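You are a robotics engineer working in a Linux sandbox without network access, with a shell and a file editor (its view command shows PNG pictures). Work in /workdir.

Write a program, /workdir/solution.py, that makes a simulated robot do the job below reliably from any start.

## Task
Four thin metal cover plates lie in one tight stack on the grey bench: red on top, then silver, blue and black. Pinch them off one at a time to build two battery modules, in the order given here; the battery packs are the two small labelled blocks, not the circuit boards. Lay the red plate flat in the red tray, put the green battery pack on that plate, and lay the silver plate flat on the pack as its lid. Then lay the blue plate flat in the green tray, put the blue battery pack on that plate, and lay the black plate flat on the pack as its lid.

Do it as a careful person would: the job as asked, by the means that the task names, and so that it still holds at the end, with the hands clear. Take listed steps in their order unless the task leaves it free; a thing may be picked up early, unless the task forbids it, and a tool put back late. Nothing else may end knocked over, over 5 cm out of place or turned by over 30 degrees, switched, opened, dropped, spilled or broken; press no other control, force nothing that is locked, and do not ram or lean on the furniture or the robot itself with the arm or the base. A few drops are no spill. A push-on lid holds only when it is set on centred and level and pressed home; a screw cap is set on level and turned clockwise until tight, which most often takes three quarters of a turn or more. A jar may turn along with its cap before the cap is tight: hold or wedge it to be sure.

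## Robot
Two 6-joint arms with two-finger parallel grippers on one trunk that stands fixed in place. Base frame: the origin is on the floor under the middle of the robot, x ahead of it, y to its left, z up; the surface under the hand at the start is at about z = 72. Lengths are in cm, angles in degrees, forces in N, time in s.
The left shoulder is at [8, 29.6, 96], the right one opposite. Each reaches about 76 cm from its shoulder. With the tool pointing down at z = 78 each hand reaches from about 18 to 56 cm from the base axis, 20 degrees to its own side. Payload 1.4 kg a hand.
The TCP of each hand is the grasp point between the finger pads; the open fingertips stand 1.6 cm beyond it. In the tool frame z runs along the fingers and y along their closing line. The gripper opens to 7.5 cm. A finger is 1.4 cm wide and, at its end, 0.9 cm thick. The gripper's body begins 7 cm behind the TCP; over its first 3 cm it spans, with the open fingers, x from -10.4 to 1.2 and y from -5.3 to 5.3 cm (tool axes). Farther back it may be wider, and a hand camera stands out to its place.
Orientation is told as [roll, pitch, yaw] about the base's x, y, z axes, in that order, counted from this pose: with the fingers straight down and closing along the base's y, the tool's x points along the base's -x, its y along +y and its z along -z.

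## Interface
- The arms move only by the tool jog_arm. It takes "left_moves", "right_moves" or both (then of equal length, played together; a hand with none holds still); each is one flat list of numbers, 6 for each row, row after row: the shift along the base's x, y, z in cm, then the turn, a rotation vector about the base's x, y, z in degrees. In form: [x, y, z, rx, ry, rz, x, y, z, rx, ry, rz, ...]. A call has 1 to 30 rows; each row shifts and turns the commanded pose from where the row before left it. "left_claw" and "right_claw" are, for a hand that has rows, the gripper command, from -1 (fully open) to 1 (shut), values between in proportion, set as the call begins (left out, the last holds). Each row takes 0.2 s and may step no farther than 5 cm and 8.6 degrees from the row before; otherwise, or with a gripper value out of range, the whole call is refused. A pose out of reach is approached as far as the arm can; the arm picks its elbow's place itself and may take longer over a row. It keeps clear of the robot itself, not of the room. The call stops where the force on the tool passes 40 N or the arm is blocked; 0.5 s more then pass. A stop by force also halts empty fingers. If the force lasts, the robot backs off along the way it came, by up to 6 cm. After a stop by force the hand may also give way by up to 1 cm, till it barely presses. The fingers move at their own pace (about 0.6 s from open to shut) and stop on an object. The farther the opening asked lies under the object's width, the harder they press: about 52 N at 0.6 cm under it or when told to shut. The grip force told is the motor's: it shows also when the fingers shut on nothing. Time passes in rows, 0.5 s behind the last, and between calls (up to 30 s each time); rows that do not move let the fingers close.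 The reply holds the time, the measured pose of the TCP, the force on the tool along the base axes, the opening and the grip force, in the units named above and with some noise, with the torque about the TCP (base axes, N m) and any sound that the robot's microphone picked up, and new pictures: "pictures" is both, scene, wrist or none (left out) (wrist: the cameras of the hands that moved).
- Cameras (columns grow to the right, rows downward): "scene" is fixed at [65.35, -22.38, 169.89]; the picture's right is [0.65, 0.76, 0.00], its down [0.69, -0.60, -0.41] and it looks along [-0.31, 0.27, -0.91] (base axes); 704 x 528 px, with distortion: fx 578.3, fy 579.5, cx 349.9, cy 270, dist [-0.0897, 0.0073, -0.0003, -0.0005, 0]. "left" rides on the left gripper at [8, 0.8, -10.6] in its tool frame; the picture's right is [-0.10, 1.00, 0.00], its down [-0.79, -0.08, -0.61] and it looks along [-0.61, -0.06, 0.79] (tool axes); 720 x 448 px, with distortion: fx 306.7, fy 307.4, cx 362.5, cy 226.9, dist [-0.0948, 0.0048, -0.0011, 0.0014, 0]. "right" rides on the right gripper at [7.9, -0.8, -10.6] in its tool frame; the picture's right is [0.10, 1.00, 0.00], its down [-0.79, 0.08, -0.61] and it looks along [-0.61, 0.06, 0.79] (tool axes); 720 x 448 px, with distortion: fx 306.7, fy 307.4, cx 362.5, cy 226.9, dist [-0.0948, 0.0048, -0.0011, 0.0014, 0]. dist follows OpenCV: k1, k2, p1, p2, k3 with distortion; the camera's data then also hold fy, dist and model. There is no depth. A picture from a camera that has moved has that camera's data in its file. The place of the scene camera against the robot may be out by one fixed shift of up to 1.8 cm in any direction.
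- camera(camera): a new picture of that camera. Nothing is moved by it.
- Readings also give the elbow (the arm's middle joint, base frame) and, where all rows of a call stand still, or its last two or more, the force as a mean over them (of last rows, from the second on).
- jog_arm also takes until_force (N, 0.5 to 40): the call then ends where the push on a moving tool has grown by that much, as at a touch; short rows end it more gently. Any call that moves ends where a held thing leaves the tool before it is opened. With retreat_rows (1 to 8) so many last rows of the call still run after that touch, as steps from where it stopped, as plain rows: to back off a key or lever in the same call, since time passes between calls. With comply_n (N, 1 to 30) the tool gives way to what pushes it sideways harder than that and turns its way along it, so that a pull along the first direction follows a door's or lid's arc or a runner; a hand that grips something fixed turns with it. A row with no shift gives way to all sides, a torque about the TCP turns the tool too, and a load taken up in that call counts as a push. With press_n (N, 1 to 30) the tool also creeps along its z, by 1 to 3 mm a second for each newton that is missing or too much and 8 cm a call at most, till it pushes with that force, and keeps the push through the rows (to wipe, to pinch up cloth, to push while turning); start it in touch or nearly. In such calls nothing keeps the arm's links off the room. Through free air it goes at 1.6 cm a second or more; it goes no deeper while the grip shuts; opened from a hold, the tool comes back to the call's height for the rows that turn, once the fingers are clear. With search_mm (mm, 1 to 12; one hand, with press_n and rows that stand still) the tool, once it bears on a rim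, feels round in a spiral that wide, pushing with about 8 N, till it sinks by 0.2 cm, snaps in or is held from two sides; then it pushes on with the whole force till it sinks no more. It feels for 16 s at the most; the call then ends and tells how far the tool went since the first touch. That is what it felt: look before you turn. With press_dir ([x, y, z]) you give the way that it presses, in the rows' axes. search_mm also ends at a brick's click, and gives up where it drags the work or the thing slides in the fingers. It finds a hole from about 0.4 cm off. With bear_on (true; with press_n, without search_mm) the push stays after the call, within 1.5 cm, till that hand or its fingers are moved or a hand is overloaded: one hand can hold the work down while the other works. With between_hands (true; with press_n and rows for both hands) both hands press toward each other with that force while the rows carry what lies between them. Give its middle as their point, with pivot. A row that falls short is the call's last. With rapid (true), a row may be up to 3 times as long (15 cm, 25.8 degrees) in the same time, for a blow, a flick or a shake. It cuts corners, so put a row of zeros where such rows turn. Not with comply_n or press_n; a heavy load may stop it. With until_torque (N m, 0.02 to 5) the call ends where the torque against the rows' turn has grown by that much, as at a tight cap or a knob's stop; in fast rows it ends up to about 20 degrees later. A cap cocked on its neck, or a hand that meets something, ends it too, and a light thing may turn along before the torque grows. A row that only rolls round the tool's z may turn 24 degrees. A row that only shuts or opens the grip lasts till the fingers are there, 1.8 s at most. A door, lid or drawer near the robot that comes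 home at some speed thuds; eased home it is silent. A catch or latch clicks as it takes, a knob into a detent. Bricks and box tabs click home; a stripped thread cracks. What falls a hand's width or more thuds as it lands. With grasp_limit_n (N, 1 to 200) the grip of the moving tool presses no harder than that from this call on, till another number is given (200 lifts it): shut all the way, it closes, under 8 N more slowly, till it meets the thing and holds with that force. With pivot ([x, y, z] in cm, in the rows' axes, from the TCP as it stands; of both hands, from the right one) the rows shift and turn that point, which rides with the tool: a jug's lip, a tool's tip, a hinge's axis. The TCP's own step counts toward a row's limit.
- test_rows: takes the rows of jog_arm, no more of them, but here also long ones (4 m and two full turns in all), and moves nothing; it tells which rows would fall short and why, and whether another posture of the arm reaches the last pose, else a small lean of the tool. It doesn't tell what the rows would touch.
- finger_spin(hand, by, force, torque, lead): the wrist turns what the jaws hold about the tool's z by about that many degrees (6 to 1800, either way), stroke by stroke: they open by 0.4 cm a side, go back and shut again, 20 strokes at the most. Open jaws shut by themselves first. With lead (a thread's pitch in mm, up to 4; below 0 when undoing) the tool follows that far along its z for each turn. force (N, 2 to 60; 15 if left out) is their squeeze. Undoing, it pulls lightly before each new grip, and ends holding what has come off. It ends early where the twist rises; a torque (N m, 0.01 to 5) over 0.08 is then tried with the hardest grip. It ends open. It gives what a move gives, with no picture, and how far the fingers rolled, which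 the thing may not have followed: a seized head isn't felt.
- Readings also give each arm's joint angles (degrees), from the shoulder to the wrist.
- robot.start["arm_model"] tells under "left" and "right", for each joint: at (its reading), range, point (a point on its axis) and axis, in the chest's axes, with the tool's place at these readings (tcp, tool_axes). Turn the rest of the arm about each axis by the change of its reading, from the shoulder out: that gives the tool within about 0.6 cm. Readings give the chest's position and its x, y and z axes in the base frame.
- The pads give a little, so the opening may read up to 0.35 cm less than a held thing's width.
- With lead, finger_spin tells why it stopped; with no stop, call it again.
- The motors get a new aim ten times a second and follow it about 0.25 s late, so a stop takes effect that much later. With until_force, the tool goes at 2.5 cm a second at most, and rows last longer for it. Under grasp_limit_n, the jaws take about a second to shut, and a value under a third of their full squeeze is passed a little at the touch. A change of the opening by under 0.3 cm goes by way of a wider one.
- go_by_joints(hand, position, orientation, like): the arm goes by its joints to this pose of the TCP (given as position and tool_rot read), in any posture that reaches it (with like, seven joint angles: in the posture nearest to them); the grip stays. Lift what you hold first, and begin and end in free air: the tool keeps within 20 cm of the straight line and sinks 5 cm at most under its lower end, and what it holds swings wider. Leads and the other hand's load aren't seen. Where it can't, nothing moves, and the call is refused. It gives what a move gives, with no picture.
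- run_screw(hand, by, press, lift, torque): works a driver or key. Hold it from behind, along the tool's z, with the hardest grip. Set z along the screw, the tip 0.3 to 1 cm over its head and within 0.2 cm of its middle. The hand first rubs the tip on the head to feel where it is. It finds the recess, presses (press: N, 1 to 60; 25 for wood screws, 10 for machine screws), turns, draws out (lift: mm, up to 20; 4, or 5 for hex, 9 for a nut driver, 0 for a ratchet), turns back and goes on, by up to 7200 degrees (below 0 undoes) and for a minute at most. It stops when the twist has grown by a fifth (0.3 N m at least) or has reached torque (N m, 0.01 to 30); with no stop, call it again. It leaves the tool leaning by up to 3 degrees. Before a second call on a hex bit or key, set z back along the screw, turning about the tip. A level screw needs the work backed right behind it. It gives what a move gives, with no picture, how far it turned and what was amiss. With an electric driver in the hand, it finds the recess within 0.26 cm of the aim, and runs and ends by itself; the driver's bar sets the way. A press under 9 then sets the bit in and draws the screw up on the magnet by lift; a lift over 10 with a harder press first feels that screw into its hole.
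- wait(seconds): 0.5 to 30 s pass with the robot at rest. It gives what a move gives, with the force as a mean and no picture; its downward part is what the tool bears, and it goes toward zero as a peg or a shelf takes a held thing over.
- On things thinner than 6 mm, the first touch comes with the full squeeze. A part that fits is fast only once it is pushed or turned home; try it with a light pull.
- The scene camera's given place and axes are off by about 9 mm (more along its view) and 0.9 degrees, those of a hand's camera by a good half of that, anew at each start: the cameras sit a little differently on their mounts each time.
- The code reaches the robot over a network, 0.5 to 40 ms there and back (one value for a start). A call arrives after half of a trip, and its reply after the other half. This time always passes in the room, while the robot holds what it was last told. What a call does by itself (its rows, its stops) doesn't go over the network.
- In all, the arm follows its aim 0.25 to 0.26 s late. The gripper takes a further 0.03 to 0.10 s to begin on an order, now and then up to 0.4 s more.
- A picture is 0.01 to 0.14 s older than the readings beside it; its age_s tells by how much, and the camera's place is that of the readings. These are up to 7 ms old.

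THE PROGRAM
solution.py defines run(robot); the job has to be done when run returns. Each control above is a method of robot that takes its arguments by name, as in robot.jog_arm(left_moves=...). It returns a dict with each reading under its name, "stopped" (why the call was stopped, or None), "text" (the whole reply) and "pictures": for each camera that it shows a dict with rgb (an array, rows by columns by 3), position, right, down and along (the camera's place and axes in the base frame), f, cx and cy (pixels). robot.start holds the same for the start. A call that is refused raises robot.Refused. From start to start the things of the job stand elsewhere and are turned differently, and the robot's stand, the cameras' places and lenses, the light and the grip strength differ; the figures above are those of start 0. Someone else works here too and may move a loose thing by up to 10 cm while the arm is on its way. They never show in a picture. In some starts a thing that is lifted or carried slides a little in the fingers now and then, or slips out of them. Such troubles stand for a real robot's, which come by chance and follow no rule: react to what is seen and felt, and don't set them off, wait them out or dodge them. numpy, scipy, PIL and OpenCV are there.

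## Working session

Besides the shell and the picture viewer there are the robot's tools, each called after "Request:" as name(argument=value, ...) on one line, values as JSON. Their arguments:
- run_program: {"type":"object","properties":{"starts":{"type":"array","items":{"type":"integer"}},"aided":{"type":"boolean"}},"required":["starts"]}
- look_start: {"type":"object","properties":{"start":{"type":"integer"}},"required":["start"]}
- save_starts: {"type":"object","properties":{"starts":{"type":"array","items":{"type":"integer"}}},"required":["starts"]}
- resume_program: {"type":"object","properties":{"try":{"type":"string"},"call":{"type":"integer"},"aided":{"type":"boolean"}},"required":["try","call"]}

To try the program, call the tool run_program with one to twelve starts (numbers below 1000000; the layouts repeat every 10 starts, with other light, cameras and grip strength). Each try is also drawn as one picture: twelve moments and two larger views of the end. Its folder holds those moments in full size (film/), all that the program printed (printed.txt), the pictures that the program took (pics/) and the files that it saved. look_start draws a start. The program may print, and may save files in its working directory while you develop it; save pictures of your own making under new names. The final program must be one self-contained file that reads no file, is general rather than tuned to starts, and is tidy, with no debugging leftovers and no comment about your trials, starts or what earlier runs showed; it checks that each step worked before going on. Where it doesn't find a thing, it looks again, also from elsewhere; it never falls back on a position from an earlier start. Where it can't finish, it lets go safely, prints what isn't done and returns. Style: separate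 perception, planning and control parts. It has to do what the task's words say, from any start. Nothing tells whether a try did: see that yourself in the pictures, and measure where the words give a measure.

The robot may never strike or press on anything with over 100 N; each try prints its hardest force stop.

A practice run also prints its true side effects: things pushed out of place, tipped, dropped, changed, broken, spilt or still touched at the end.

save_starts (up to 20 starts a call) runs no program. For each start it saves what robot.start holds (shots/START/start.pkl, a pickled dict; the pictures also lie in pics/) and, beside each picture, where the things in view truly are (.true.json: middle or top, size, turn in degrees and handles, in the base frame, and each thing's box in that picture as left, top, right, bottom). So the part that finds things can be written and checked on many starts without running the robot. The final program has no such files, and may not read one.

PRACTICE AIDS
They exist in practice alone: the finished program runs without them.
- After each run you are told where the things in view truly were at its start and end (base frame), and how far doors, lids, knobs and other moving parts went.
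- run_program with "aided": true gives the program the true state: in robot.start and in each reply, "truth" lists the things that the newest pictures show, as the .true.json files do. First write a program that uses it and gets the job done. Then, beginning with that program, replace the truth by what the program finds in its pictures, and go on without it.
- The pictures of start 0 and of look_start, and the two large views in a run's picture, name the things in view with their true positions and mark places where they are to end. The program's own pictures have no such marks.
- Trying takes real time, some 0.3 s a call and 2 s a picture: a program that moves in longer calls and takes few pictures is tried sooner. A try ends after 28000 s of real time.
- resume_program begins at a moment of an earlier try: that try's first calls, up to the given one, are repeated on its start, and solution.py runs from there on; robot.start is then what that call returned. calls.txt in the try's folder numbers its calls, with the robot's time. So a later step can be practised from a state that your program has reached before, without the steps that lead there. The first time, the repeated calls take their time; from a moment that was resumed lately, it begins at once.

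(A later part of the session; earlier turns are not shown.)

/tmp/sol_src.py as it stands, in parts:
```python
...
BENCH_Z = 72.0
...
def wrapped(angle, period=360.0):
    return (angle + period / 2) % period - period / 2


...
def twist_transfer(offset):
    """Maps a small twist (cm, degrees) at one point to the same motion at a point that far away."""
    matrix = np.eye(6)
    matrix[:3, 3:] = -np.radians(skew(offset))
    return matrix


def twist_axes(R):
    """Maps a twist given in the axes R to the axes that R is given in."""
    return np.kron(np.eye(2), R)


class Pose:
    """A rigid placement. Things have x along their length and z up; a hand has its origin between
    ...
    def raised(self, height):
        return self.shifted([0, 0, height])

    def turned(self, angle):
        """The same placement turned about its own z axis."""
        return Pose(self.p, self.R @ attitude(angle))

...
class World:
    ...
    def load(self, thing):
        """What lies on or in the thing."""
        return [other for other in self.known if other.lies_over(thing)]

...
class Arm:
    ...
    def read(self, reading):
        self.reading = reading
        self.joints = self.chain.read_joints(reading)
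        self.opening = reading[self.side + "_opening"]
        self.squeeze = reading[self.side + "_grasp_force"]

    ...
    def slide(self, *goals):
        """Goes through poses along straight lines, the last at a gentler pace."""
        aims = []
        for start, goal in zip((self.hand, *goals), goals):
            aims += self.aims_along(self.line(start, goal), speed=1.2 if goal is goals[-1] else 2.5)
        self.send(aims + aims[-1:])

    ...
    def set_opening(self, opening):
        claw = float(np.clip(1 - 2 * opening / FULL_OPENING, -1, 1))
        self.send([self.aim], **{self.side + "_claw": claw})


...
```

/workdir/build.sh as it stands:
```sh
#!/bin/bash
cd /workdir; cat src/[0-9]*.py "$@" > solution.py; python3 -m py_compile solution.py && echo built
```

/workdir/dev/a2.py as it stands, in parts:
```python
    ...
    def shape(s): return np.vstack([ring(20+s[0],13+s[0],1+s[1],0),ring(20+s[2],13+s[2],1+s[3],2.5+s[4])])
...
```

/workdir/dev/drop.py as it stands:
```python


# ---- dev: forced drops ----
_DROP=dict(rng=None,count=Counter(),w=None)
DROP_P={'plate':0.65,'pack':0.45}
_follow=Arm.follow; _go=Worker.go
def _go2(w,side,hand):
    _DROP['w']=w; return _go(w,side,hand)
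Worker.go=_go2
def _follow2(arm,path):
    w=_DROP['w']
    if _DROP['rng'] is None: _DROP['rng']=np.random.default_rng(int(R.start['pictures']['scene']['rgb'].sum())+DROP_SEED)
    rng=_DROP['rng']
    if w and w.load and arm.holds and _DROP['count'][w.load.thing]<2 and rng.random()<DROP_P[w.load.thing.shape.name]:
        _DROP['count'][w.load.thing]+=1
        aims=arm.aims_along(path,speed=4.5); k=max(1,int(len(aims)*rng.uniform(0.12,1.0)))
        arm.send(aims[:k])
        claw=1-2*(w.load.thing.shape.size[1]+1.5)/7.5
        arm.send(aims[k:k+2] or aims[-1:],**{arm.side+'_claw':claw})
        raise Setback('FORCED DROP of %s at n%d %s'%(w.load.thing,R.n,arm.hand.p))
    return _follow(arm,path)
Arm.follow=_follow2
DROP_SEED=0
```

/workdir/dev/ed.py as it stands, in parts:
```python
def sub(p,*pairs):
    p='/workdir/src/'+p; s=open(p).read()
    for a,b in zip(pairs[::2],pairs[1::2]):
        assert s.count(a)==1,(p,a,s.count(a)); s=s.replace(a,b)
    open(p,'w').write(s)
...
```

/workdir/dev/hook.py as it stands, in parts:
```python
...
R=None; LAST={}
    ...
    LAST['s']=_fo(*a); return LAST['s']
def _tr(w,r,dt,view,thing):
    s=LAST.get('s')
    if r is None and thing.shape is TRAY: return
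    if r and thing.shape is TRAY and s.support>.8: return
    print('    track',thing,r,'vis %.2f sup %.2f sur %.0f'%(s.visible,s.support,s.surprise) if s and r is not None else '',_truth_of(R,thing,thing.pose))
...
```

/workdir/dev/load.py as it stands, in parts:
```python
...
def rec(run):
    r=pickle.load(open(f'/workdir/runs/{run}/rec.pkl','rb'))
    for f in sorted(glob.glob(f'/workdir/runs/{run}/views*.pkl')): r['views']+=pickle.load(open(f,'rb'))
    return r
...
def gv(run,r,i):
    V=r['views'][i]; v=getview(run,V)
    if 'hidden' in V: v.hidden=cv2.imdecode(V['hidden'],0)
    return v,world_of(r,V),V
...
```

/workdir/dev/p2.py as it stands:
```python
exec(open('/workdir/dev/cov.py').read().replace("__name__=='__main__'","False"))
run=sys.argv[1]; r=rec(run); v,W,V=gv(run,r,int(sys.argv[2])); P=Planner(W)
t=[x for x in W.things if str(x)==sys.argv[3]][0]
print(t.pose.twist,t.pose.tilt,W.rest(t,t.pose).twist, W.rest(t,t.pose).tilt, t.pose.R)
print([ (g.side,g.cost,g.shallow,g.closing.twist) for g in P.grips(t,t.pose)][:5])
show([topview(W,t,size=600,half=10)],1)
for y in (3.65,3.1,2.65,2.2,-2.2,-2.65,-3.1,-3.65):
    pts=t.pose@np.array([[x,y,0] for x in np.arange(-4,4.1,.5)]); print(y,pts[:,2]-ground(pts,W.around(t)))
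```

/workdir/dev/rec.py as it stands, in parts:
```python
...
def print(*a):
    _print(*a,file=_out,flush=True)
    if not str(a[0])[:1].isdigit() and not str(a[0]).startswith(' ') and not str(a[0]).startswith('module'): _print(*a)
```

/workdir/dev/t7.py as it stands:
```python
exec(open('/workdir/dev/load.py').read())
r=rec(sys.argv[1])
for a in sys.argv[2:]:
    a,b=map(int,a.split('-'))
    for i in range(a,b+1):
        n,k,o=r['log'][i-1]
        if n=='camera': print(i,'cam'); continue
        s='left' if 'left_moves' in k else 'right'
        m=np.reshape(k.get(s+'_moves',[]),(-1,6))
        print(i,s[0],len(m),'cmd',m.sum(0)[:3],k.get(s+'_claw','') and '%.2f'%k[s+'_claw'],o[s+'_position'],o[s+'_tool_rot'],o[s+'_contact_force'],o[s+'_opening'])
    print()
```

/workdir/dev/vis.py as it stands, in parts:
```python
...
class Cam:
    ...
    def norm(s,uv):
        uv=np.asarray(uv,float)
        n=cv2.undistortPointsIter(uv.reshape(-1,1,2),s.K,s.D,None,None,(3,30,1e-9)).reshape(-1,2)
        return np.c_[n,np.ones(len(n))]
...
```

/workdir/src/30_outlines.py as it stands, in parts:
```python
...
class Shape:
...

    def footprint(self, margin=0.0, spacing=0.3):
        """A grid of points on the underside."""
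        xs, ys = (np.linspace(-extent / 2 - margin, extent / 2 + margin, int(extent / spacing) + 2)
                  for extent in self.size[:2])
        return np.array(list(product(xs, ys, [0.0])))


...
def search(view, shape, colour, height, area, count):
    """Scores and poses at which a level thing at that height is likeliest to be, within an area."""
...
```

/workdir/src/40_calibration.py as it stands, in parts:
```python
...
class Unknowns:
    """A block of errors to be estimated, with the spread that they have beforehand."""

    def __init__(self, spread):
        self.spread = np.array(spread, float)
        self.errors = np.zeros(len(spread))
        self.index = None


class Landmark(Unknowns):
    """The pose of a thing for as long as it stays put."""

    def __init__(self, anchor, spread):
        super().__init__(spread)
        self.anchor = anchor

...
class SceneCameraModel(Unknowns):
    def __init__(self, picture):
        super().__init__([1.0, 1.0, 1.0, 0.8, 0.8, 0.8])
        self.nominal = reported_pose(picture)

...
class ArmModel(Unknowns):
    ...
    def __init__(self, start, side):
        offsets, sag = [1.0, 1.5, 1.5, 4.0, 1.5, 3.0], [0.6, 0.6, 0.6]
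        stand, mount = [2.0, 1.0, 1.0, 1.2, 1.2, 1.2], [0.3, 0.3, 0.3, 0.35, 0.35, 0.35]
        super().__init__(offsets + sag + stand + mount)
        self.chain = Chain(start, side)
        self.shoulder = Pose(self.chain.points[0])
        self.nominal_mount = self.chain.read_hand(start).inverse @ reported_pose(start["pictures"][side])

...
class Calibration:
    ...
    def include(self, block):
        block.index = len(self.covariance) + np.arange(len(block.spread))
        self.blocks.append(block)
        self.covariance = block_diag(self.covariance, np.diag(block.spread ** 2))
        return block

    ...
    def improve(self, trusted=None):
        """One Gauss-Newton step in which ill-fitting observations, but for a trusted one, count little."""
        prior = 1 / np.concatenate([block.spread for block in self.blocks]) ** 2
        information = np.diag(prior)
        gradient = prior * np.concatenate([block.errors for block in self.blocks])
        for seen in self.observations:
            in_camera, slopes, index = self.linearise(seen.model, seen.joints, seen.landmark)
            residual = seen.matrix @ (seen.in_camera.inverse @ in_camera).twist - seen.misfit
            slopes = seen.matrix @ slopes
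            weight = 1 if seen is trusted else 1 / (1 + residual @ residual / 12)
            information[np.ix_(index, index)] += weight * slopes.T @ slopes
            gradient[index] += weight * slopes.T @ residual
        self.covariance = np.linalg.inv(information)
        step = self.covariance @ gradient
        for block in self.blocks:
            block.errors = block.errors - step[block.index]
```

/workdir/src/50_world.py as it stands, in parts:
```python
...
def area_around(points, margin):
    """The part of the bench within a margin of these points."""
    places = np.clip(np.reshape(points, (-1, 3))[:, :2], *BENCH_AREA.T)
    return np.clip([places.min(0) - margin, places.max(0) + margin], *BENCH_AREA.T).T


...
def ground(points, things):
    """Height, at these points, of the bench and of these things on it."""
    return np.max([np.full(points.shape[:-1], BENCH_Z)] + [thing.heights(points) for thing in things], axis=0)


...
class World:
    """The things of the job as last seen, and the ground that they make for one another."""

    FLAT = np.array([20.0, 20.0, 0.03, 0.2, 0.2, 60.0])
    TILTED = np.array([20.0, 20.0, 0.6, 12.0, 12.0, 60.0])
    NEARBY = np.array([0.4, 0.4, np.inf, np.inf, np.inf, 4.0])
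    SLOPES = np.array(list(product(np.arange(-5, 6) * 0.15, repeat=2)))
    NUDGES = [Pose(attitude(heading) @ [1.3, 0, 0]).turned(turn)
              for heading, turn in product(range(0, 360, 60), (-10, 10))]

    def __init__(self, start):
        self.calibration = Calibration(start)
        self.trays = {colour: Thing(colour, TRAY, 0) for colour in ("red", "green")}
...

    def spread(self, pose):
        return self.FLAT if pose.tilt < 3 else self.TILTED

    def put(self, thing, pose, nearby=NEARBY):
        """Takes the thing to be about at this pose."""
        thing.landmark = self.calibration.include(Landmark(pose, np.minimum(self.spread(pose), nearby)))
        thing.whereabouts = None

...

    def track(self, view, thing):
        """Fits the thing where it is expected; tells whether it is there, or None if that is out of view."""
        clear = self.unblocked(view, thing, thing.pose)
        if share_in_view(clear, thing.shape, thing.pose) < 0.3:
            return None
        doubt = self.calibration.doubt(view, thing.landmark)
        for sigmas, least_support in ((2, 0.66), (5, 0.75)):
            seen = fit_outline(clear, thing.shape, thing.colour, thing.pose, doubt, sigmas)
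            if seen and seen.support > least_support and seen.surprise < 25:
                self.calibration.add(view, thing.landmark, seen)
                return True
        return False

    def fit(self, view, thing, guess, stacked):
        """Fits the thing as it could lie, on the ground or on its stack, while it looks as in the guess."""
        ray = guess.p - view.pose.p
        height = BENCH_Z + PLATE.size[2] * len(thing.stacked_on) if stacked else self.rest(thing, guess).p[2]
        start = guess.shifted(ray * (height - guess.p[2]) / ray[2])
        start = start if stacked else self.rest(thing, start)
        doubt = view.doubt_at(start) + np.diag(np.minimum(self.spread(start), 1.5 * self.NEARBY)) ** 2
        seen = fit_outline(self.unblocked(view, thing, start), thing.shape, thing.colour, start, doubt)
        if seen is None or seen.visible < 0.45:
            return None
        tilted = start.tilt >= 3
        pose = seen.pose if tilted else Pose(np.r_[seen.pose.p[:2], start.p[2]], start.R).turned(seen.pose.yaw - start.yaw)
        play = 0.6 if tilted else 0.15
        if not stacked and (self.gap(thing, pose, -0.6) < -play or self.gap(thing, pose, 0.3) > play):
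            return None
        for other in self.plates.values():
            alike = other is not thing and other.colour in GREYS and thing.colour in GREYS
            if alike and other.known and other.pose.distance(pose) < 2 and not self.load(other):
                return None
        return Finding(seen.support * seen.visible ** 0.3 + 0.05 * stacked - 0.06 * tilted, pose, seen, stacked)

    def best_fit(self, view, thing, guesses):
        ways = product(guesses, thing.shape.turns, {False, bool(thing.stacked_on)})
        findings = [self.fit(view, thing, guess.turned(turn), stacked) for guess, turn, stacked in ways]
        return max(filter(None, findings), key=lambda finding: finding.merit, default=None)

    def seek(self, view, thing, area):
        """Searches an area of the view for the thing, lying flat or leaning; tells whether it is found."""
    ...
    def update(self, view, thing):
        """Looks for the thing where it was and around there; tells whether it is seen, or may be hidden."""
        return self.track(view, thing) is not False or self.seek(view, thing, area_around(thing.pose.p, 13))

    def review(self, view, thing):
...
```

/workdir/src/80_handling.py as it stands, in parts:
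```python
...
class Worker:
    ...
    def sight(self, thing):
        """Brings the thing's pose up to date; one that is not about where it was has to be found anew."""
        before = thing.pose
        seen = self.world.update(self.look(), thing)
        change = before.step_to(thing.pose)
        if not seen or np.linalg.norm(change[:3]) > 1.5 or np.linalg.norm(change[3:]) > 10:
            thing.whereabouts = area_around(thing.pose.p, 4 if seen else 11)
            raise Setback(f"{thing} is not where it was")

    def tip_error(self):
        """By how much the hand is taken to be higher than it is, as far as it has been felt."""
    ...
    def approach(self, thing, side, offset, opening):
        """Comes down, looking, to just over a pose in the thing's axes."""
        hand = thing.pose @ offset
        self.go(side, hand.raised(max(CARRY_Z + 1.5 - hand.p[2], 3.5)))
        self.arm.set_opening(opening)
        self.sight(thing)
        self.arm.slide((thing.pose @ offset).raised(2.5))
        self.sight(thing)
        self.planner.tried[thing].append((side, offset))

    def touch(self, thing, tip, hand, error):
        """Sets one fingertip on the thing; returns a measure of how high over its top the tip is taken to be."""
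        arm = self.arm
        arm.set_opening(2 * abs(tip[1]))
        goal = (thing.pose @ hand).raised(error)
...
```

View /workdir/pics/a.png

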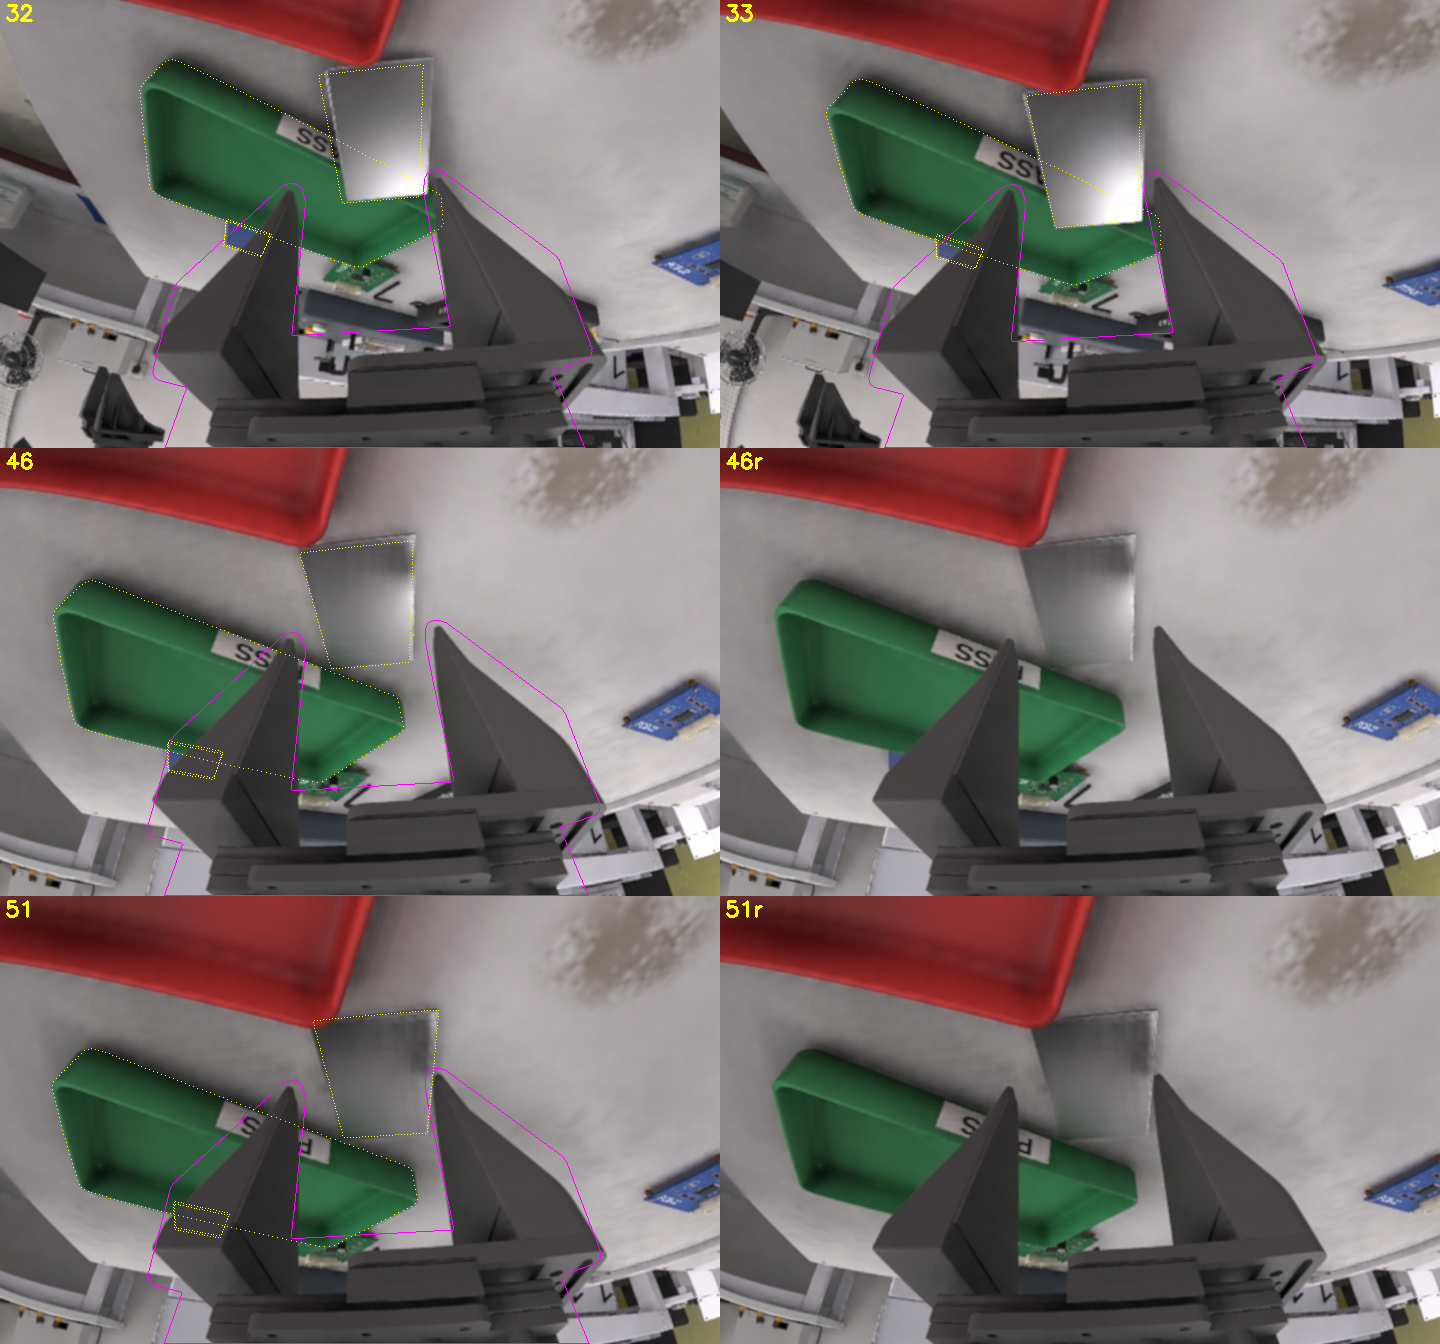

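```bash
cd /workdir; python3 dev/t7.py 018_start38 170-181 187-193 199-205 211-216; python3 dev/p2.py 018_start38 33 'the silver plate'; grep -n 'felt\|clasp\|pinch' runs/018_start38/out.txt | head -20; python3 - <<'E'
exec(open('/workdir/dev/load.py').read())
r=rec('018_start38')
for i in (31,33,34,36,37,39,41,43):
    print(i,[(t['name'][:9],t['centre'],t.get('yaw'),t.get('tilt')) for t in r['views'][i]['truth'] if ('plate' in t['name'] and t['centre'][0]>48) or 'green' in t['name']])
print([t for t in r['views'][33]['truth'] if 'plate' in t['name']][0])
E
```

```text
170 cam
171 l 7 cmd [ 0.39 -0.23 -3.42]  [49.31, 2.38, 76.92] [-13.5, -22.1, -56.6] [-6.2, 2.6, 0.7] 6.21
172 cam
173 l 10 cmd [-0.26  0.01 -2.73]  [49.3, 2.27, 74.42] [-13.7, -22.1, -56.6] [-6.6, 3.4, 0.6] 6.21
174 l 10 cmd [ 0.    0.01 -0.07]  [49.41, 2.16, 74.47] [-14.0, -22.4, -56.3] [-0.1, 0.5, 1.8] 6.21
175 l 10 cmd [-0.02  0.02 -0.04]  [49.3, 2.29, 74.42] [-14.0, -22.4, -56.3] [-3.0, 1.1, 1.4] 6.21
176 l 10 cmd [ 0.   -0.   -0.02]  [49.34, 2.29, 74.46] [-14.2, -22.2, -56.3] [-3.3, 1.2, 2.1] 6.21
177 l 10 cmd [-0.   -0.   -0.02]  [49.55, 2.22, 74.49] [-13.7, -22.9, -56.4] [-1.7, -0.5, 0.2] 6.21
178 l 1 cmd [0. 0. 0.] -0.98 [49.33, 2.07, 74.52] [-14.3, -22.7, -56.3] [-5.7, 2.7, 2.7] 7.37
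179 l 3 cmd [ 0.71 -0.37  1.85]  [49.64, 2.13, 74.74] [-13.6, -22.9, -56.4] [5.4, -2.4, -1.9] 7.38
180 l 9 cmd [-0.35 -0.07  4.11]  [49.37, 2.13, 78.51] [-13.9, -22.6, -56.5] [3.0, -1.0, -2.2] 7.38
181 l 23 cmd [-20.48  45.59  12.35]  [29.48, 47.39, 91.61] [0.3, 2.3, 28.7] [2.8, 1.5, -0.2] 7.38

187 cam
188 l 6 cmd [-0.08 -0.04 -2.53]  [47.78, 1.64, 75.52] [1.9, 1.1, 58.7] [-0.2, 0.6, 3.5] 0.59
189 l 2 cmd [-0.22  0.12 -0.54]  [47.8, 1.63, 75.48] [1.9, 1.2, 58.4] [-3.1, 1.5, 4.8] 0.59
190 l 1 cmd [0. 0. 0.] 0.52 [47.8, 1.63, 75.43] [1.9, 1.1, 58.4] [-0.6, 1.2, 4.8] 1.77
191 l 3 cmd [ 0.78 -0.43  2.01]  [47.8, 1.62, 75.52] [1.5, 1.1, 58.4] [8.3, -3.9, 0.5] 1.77
192 l 8 cmd [ 0.14 -0.03  4.25]  [47.74, 1.7, 78.66] [2.4, 1.2, 58.5] [1.4, -0.6, -2.7] 1.8
193 l 23 cmd [-18.95  45.93  12.11]  [29.5, 47.32, 91.69] [0.5, 2.3, 28.7] [4.4, 1.3, 0.6] 1.8

199 cam
200 l 7 cmd [-0.02 -0.02 -2.47]  [49.5, 3.03, 74.95] [0.8, -13.1, -1.7] [-2.3, 1.6, 3.8] 0.59
201 l 2 cmd [-0.21  0.13 -0.54]  [49.55, 3.0, 74.91] [0.9, -12.9, -1.8] [-0.5, 1.8, 6.1] 0.59
202 l 1 cmd [0. 0. 0.] 0.52 [49.6, 3.03, 74.89] [1.1, -13.1, -1.8] [-5.4, 3.3, 5.7] 1.77
203 l 3 cmd [ 0.82 -0.51  2.17]  [49.65, 3.03, 74.99] [1.0, -13.4, -1.7] [5.4, -2.4, 0.5] 1.77
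204 l 9 cmd [0.13 0.18 4.53]  [49.62, 3.17, 78.51] [1.4, -12.8, -1.7] [0.4, -1.1, -2.4] 1.78
205 l 23 cmd [-20.69  44.46  12.22]  [29.37, 47.42, 91.78] [0.3, 2.2, 28.5] [0.5, -1.4, -0.7] 1.78

211 cam
212 l 7 cmd [-0.14  0.23 -2.9 ]  [50.21, 2.47, 74.89] [0.4, -12.3, -33.3] [-0.2, 0.6, 3.9] 0.58
213 l 2 cmd [-0.21  0.13 -0.54]  [50.22, 2.46, 74.86] [0.4, -12.0, -33.4] [-1.4, 1.2, 4.9] 0.58
214 l 10 cmd [1.39 2.23 1.25]  [50.96, 4.73, 74.28] [0.3, -11.4, -33.4] [3.9, -2.7, -1.2] 0.58
215 l 3 cmd [ 0.2  -0.11  0.53]  [51.03, 4.75, 74.37] [0.3, -11.5, -33.3] [11.0, -5.9, -2.3] 0.58
216 l 10 cmd [-0.04 -0.21  4.92]  [50.92, 4.75, 78.77] [0.3, -11.2, -33.4] [-0.1, -0.3, -2.3] 0.58

[ 50.21   1.12  73.22 -10.38  22.42 119.71] 20.386867394960927 [ 50.21   1.12  73.54  -9.78  21.85 119.9 ] 19.742976839960328 [[-0.52 -0.85  0.03]
 [ 0.8  -0.48  0.35]
 [-0.28  0.2   0.94]]
[('left', np.float64(3.44140625), False, array([ -0.25,   0.  ,  -0.17,  10.99,  -0.  , 179.66])), ('left', np.float64(3.7696868850011747), False, array([  -0.25,    0.  ,   -0.29,  -10.97,   -4.49, -179.43])), ('left', np.float64(5.793402777777779), False, array([ -3.44,   0.  ,  -0.14,  21.94,  -0.  , 178.66])), ('left', np.float64(6.139907249148687), False, array([ -3.44,   0.  ,  -0.26,  21.89,  -4.46, 178.26])), ('left', np.float64(6.5368312986536985), False, array([  -3.45,    0.  ,   -0.29,  -10.97,   -4.49, -179.43]))]
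3.65 [ 2.69  2.55  2.41  2.27  2.12 -0.12 -0.27  2.1   1.96  1.82  1.68  1.53  1.39  1.25  1.11  0.97  0.83]
3.1 [ 2.58  2.44  2.3   2.15 -0.1  -0.24  2.13  1.99  1.85  1.71  1.56  1.42  1.28  1.14  1.    0.86  0.72]
2.65 [ 2.49  2.35  2.2   2.06 -0.19  2.18  2.04  1.9   1.76  1.61  1.47  1.33  1.19  1.05  0.91  0.77  0.62]
2.2 [ 2.39  2.25  2.11 -0.14 -0.28  2.09  1.95  1.81  1.66  1.52  1.38  1.24  1.1   0.96  0.82  0.67  0.53]
-2.2 [ 1.9   1.76  1.62  1.48  1.33  1.19  1.05  0.91  0.77  0.63  0.49  0.34  0.2   0.06 -0.08 -0.22 -0.36]
-2.65 [ 1.81  1.67  1.52  1.38  1.24  1.1   0.96  0.82  0.68  0.54  0.39  0.25  0.11 -0.03 -0.17 -0.31 -0.45]
-3.1 [ 1.72  1.57  1.43  1.29  1.15  1.01  0.87  0.73  0.59  0.44  0.3   0.16  0.02 -0.12 -0.26 -0.4  -0.55]
-3.65 [ 1.6   1.46  1.32  1.18  1.04  0.9   0.76  0.61  0.47  0.33  0.19  0.05 -0.09 -0.23 -0.37 -0.52 -0.66]
29:  felt -0.41 deeper 0.00 [ 0.    0.   -0.41  0.08  0.    0.  ]
30:  pinch False n56 t113 [ 0.02 -0.06 -0.07 -0.3   0.05  0.14] 4.94 12.0
42:  felt -0.38 deeper 0.00 [ 0.    0.   -0.38  0.52 -0.   -0.  ]
43:  pinch True n82 t158 [ 0.03  0.04 -0.    0.16 -0.17 -0.07] 4.89 15.5
59:  clasp True n113 t206 [-0.17  0.05 -0.31  0.03  0.11  0.15] 3.75 26.8
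76:  felt -0.41 deeper 0.00 [ 0.    0.   -0.41 -0.04 -0.    0.  ]
77:  pinch True n152 t275 [ 0.07 -0.01 -0.    0.02 -0.09  0.03] 4.92 12.5
31 [('aluminium', [49.4, 1.3, 73.6], -57.0, 19), ('green pas', [46.3, -7.8, 73.2], 174.0, 0)]
33 [('aluminium', [49.4, 1.3, 73.6], -57.0, 19), ('green pas', [46.3, -7.8, 73.2], 174.0, 0)]
34 [('aluminium', [49.3, 1.3, 73.6], -58.0, 19), ('green pas', [46.2, -8.0, 73.2], 175.0, 0)]
36 [('aluminium', [49.3, 1.3, 73.6], -58.0, 19), ('green pas', [46.2, -8.0, 73.2], 175.0, 0)]
37 [('aluminium', [49.8, 1.1, 73.5], -58.0, 18), ('green pas', [46.4, -8.5, 73.2], 174.0, 0)]
39 [('aluminium', [49.8, 1.1, 73.5], -58.0, 18), ('green pas', [46.4, -8.5, 73.2], 174.0, 0)]
41 [('aluminium', [50.0, 0.6, 73.5], -58.0, 17), ('green pas', [46.4, -9.1, 73.2], 174.0, 0)]
43 [('aluminium', [50.7, 1.7, 72.1], -56.0, 0), ('green pas', [46.4, -9.1, 73.2], 174.0, 0)]
{'name': 'aluminium plate', 'centre': [36.3, 9.9, 72.5], 'size': [8.0, 5.0, 0.2], 'yaw': -36.0, 'tilt': 0, 'foot_top_z': [72.4, 72.6]}
```

View /workdir/pics/a.png

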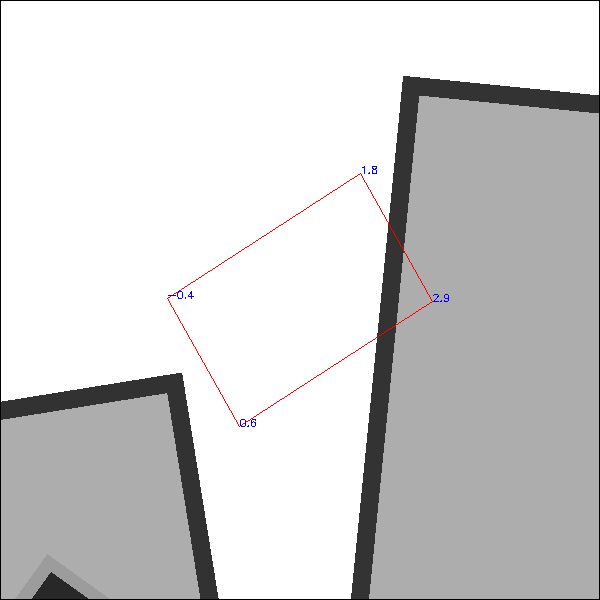

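```bash
cd /workdir; rm -rf bak/src_c; cp -r src bak/src_c; python3 - <<'E'
import sys; sys.path.insert(0,'dev')
from ed import *
sub('40_calibration.py','''    """A block of errors to be estimated, with the spread that they have beforehand."""

    def __init__(self, spread):
        self.spread = np.array(spread, float)
        self.errors = np.zeros(len(spread))
''','''    """A block of errors to be estimated, with the covariance that they have beforehand."""

    def __init__(self, covariance):
        self.covariance, self.information = covariance, np.linalg.inv(covariance)
        self.errors = np.zeros(len(covariance))
''','''    def __init__(self, anchor, spread):
        super().__init__(spread)
''','''    def __init__(self, anchor, covariance):
        super().__init__(covariance)
''','super().__init__([1.0, 1.0, 1.0, 0.8, 0.8, 0.8])','super().__init__(np.diag([1.0, 1.0, 1.0, 0.8, 0.8, 0.8]) ** 2)',
'super().__init__(offsets + sag + stand + mount)','super().__init__(np.diag(offsets + sag + stand + mount) ** 2)',
'np.arange(len(block.spread))','np.arange(len(block.errors))',
'block_diag(self.covariance, np.diag(block.spread ** 2))','block_diag(self.covariance, block.covariance)',
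'''        prior = 1 / np.concatenate([block.spread for block in self.blocks]) ** 2
        information = np.diag(prior)
        gradient = prior * np.concatenate([block.errors for block in self.blocks])
''','''        information = block_diag(*(block.information for block in self.blocks))
        gradient = information @ np.concatenate([block.errors for block in self.blocks])
''')
sub('30_outlines.py','''    def footprint(self''','''    def lowest_corner(self, pose):
        corners = pose @ self.body
        return corners[corners[:, 2].argmin()]

    def footprint(self''')
sub('50_world.py','TILTED = np.array([20.0, 20.0, 0.6, 12.0, 12.0, 60.0])','TILTED = np.array([20.0, 20.0, 0.07, 8.0, 8.0, 60.0])',
'''    def spread(self, pose):
        return self.FLAT if pose.tilt < 3 else self.TILTED
''','''    def leeway(self, thing, pose, nearby):
        """Covariance of a pose in which the thing lies flat, or leans with its lowest corner on the ground."""
        if pose.tilt < 3:
            return np.diag(np.minimum(self.FLAT, nearby)) ** 2
        transfer = twist_axes(pose.R.T) @ twist_transfer(pose.p - thing.shape.lowest_corner(pose))
        return transfer @ np.diag(np.minimum(self.TILTED, nearby)) ** 2 @ transfer.T
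''','Landmark(pose, np.minimum(self.spread(pose), nearby))','Landmark(pose, self.leeway(thing, pose, nearby))',
'''    def track(self, view, thing):
''','''    def track(self, view, thing, demands=((2, 0.66), (5, 0.75))):
''','in ((2, 0.66), (5, 0.75)):\n            seen','in demands:\n            seen',
'np.diag(np.minimum(self.spread(start), 1.5 * self.NEARBY)) ** 2','self.leeway(thing, start, 1.5 * self.NEARBY)',
'''        pose = seen.pose if tilted else Pose(np.r_[seen.pose.p[:2], start.p[2]], start.R).turned(seen.pose.yaw - start.yaw)
''','''        pose = seen.pose if tilted else Pose(seen.pose.p, start.R).turned(seen.pose.yaw - start.yaw)
        pose = pose.raised(thing.shape.lowest_corner(start)[2] - thing.shape.lowest_corner(pose)[2])
''',
'''        """Looks for the thing where it was and around there; tells whether it is seen, or may be hidden."""
        return self.track(view, thing) is not False or self.seek(view, thing, area_around(thing.pose.p, 13))
''','''        """Tells whether the thing may be hidden, or shows: where it was, around there, or faintly where it was."""
        return (self.track(view, thing) is not False or self.seek(view, thing, area_around(thing.pose.p, 13))
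                or self.track(view, thing, demands=[(2, 0.42)]))
''')
sub('80_handling.py','''            thing.whereabouts = area_around(thing.pose.p, 4 if seen else 11)
            raise''','''            thing.whereabouts = area_around(thing.pose.p, 4 if seen else 11)
            if seen:
                self.planner.tried[thing].clear()
            raise''','''        self.arm.set_opening(opening)
        self.sight(thing)
        self.arm.slide((thing.pose @ offset).raised(2.5))
        self.sight(thing)
        self.planner.tried[thing].append((side, offset))
''','''        self.planner.tried[thing].append((side, offset))
        self.arm.set_opening(opening)
        self.sight(thing)
        self.arm.slide((thing.pose @ offset).raised(2.5))
        self.sight(thing)
''')
s=open('dev/hook.py').read().replace('def _tr(w,r,dt,view,thing):','def _tr(w,r,dt,view,thing,**k):'); open('dev/hook.py','w').write(s)
E
cat > dev/r1.py <<'E'
exec(open('/workdir/dev/load.py').read())
# replay seek + track of one thing through views, with the recorded camera poses
run=sys.argv[1]; r=rec(run); name=sys.argv[2]
for i in map(int,sys.argv[3:]):
    v,W,V=gv(run,r,i); t=[x for x in W.things if str(x)==name][0]
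    tr=[x for x in V['truth'] if 'plate' in x['name']]
    if not t.known: t.layer=20; t.stacked_on=()
    c=np.array(eval(os.environ['AT'])) 
    levels = BENCH_Z + np.array([0.3, 1.4, 2.6])
    scored = [f for level in levels for f in search(v, t.shape, t.colour, level, area_around(c,6), 3)]
    g=[p for _,p in sorted(scored,key=lambda f:-f[0])]
    b=W.best_fit(v,t,g+[x@n for x in g[:3] for n in W.NUDGES])
    if b is None: print(i,None); continue
    mid=b.pose@[0,0,.1]; T=min(tr,key=lambda x:np.linalg.norm(x['centre']-mid))
    print(i,'merit %.2f'%b.merit,mid-T['centre'],'tilt %.1f/%d'%(b.pose.tilt,T['tilt']),'yaw %.1f'%wrapped(b.pose.yaw-T['yaw'],180))
E
AT='[50,1,73]' python3 dev/r1.py 018_start38 'the silver plate' 29 30 31 32 33 35 36 38 39 41 42
```

```text
29 merit 0.54 [ 0.67  0.09 -0.24] tilt 16.5/19 yaw -1.3
30 merit 0.94 [ 0.57 -0.11  0.1 ] tilt 20.7/19 yaw -0.2
31 merit 0.94 [ 0.57 -0.02  0.01] tilt 19.5/19 yaw -0.0
32 merit 0.89 [ 0.85  0.17 -0.03] tilt 18.9/19 yaw 0.5
33 merit 0.79 [ 0.83  0.09 -0.03] tilt 18.6/19 yaw -0.5
35 merit 0.81 [ 0.7  -0.18 -0.16] tilt 17.1/19 yaw -0.0
36 merit 0.70 [ 0.77 -0.09 -0.12] tilt 17.7/19 yaw -0.2
38 merit 0.93 [ 0.61 -0.09 -0.  ] tilt 18.1/18 yaw -0.1
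39 merit 0.87 [ 0.62 -0.01  0.  ] tilt 18.2/18 yaw 0.1
41 merit 0.89 [ 0.6   0.06 -0.  ] tilt 18.3/17 yaw -0.9
42 merit 0.82 [ 0.49 -0.13 -0.01] tilt 18.7/17 yaw -1.0
```

```bash
cd /workdir; ./build.sh dev/rec.py dev/hook.py dev/drop.py
```

```text
built
```

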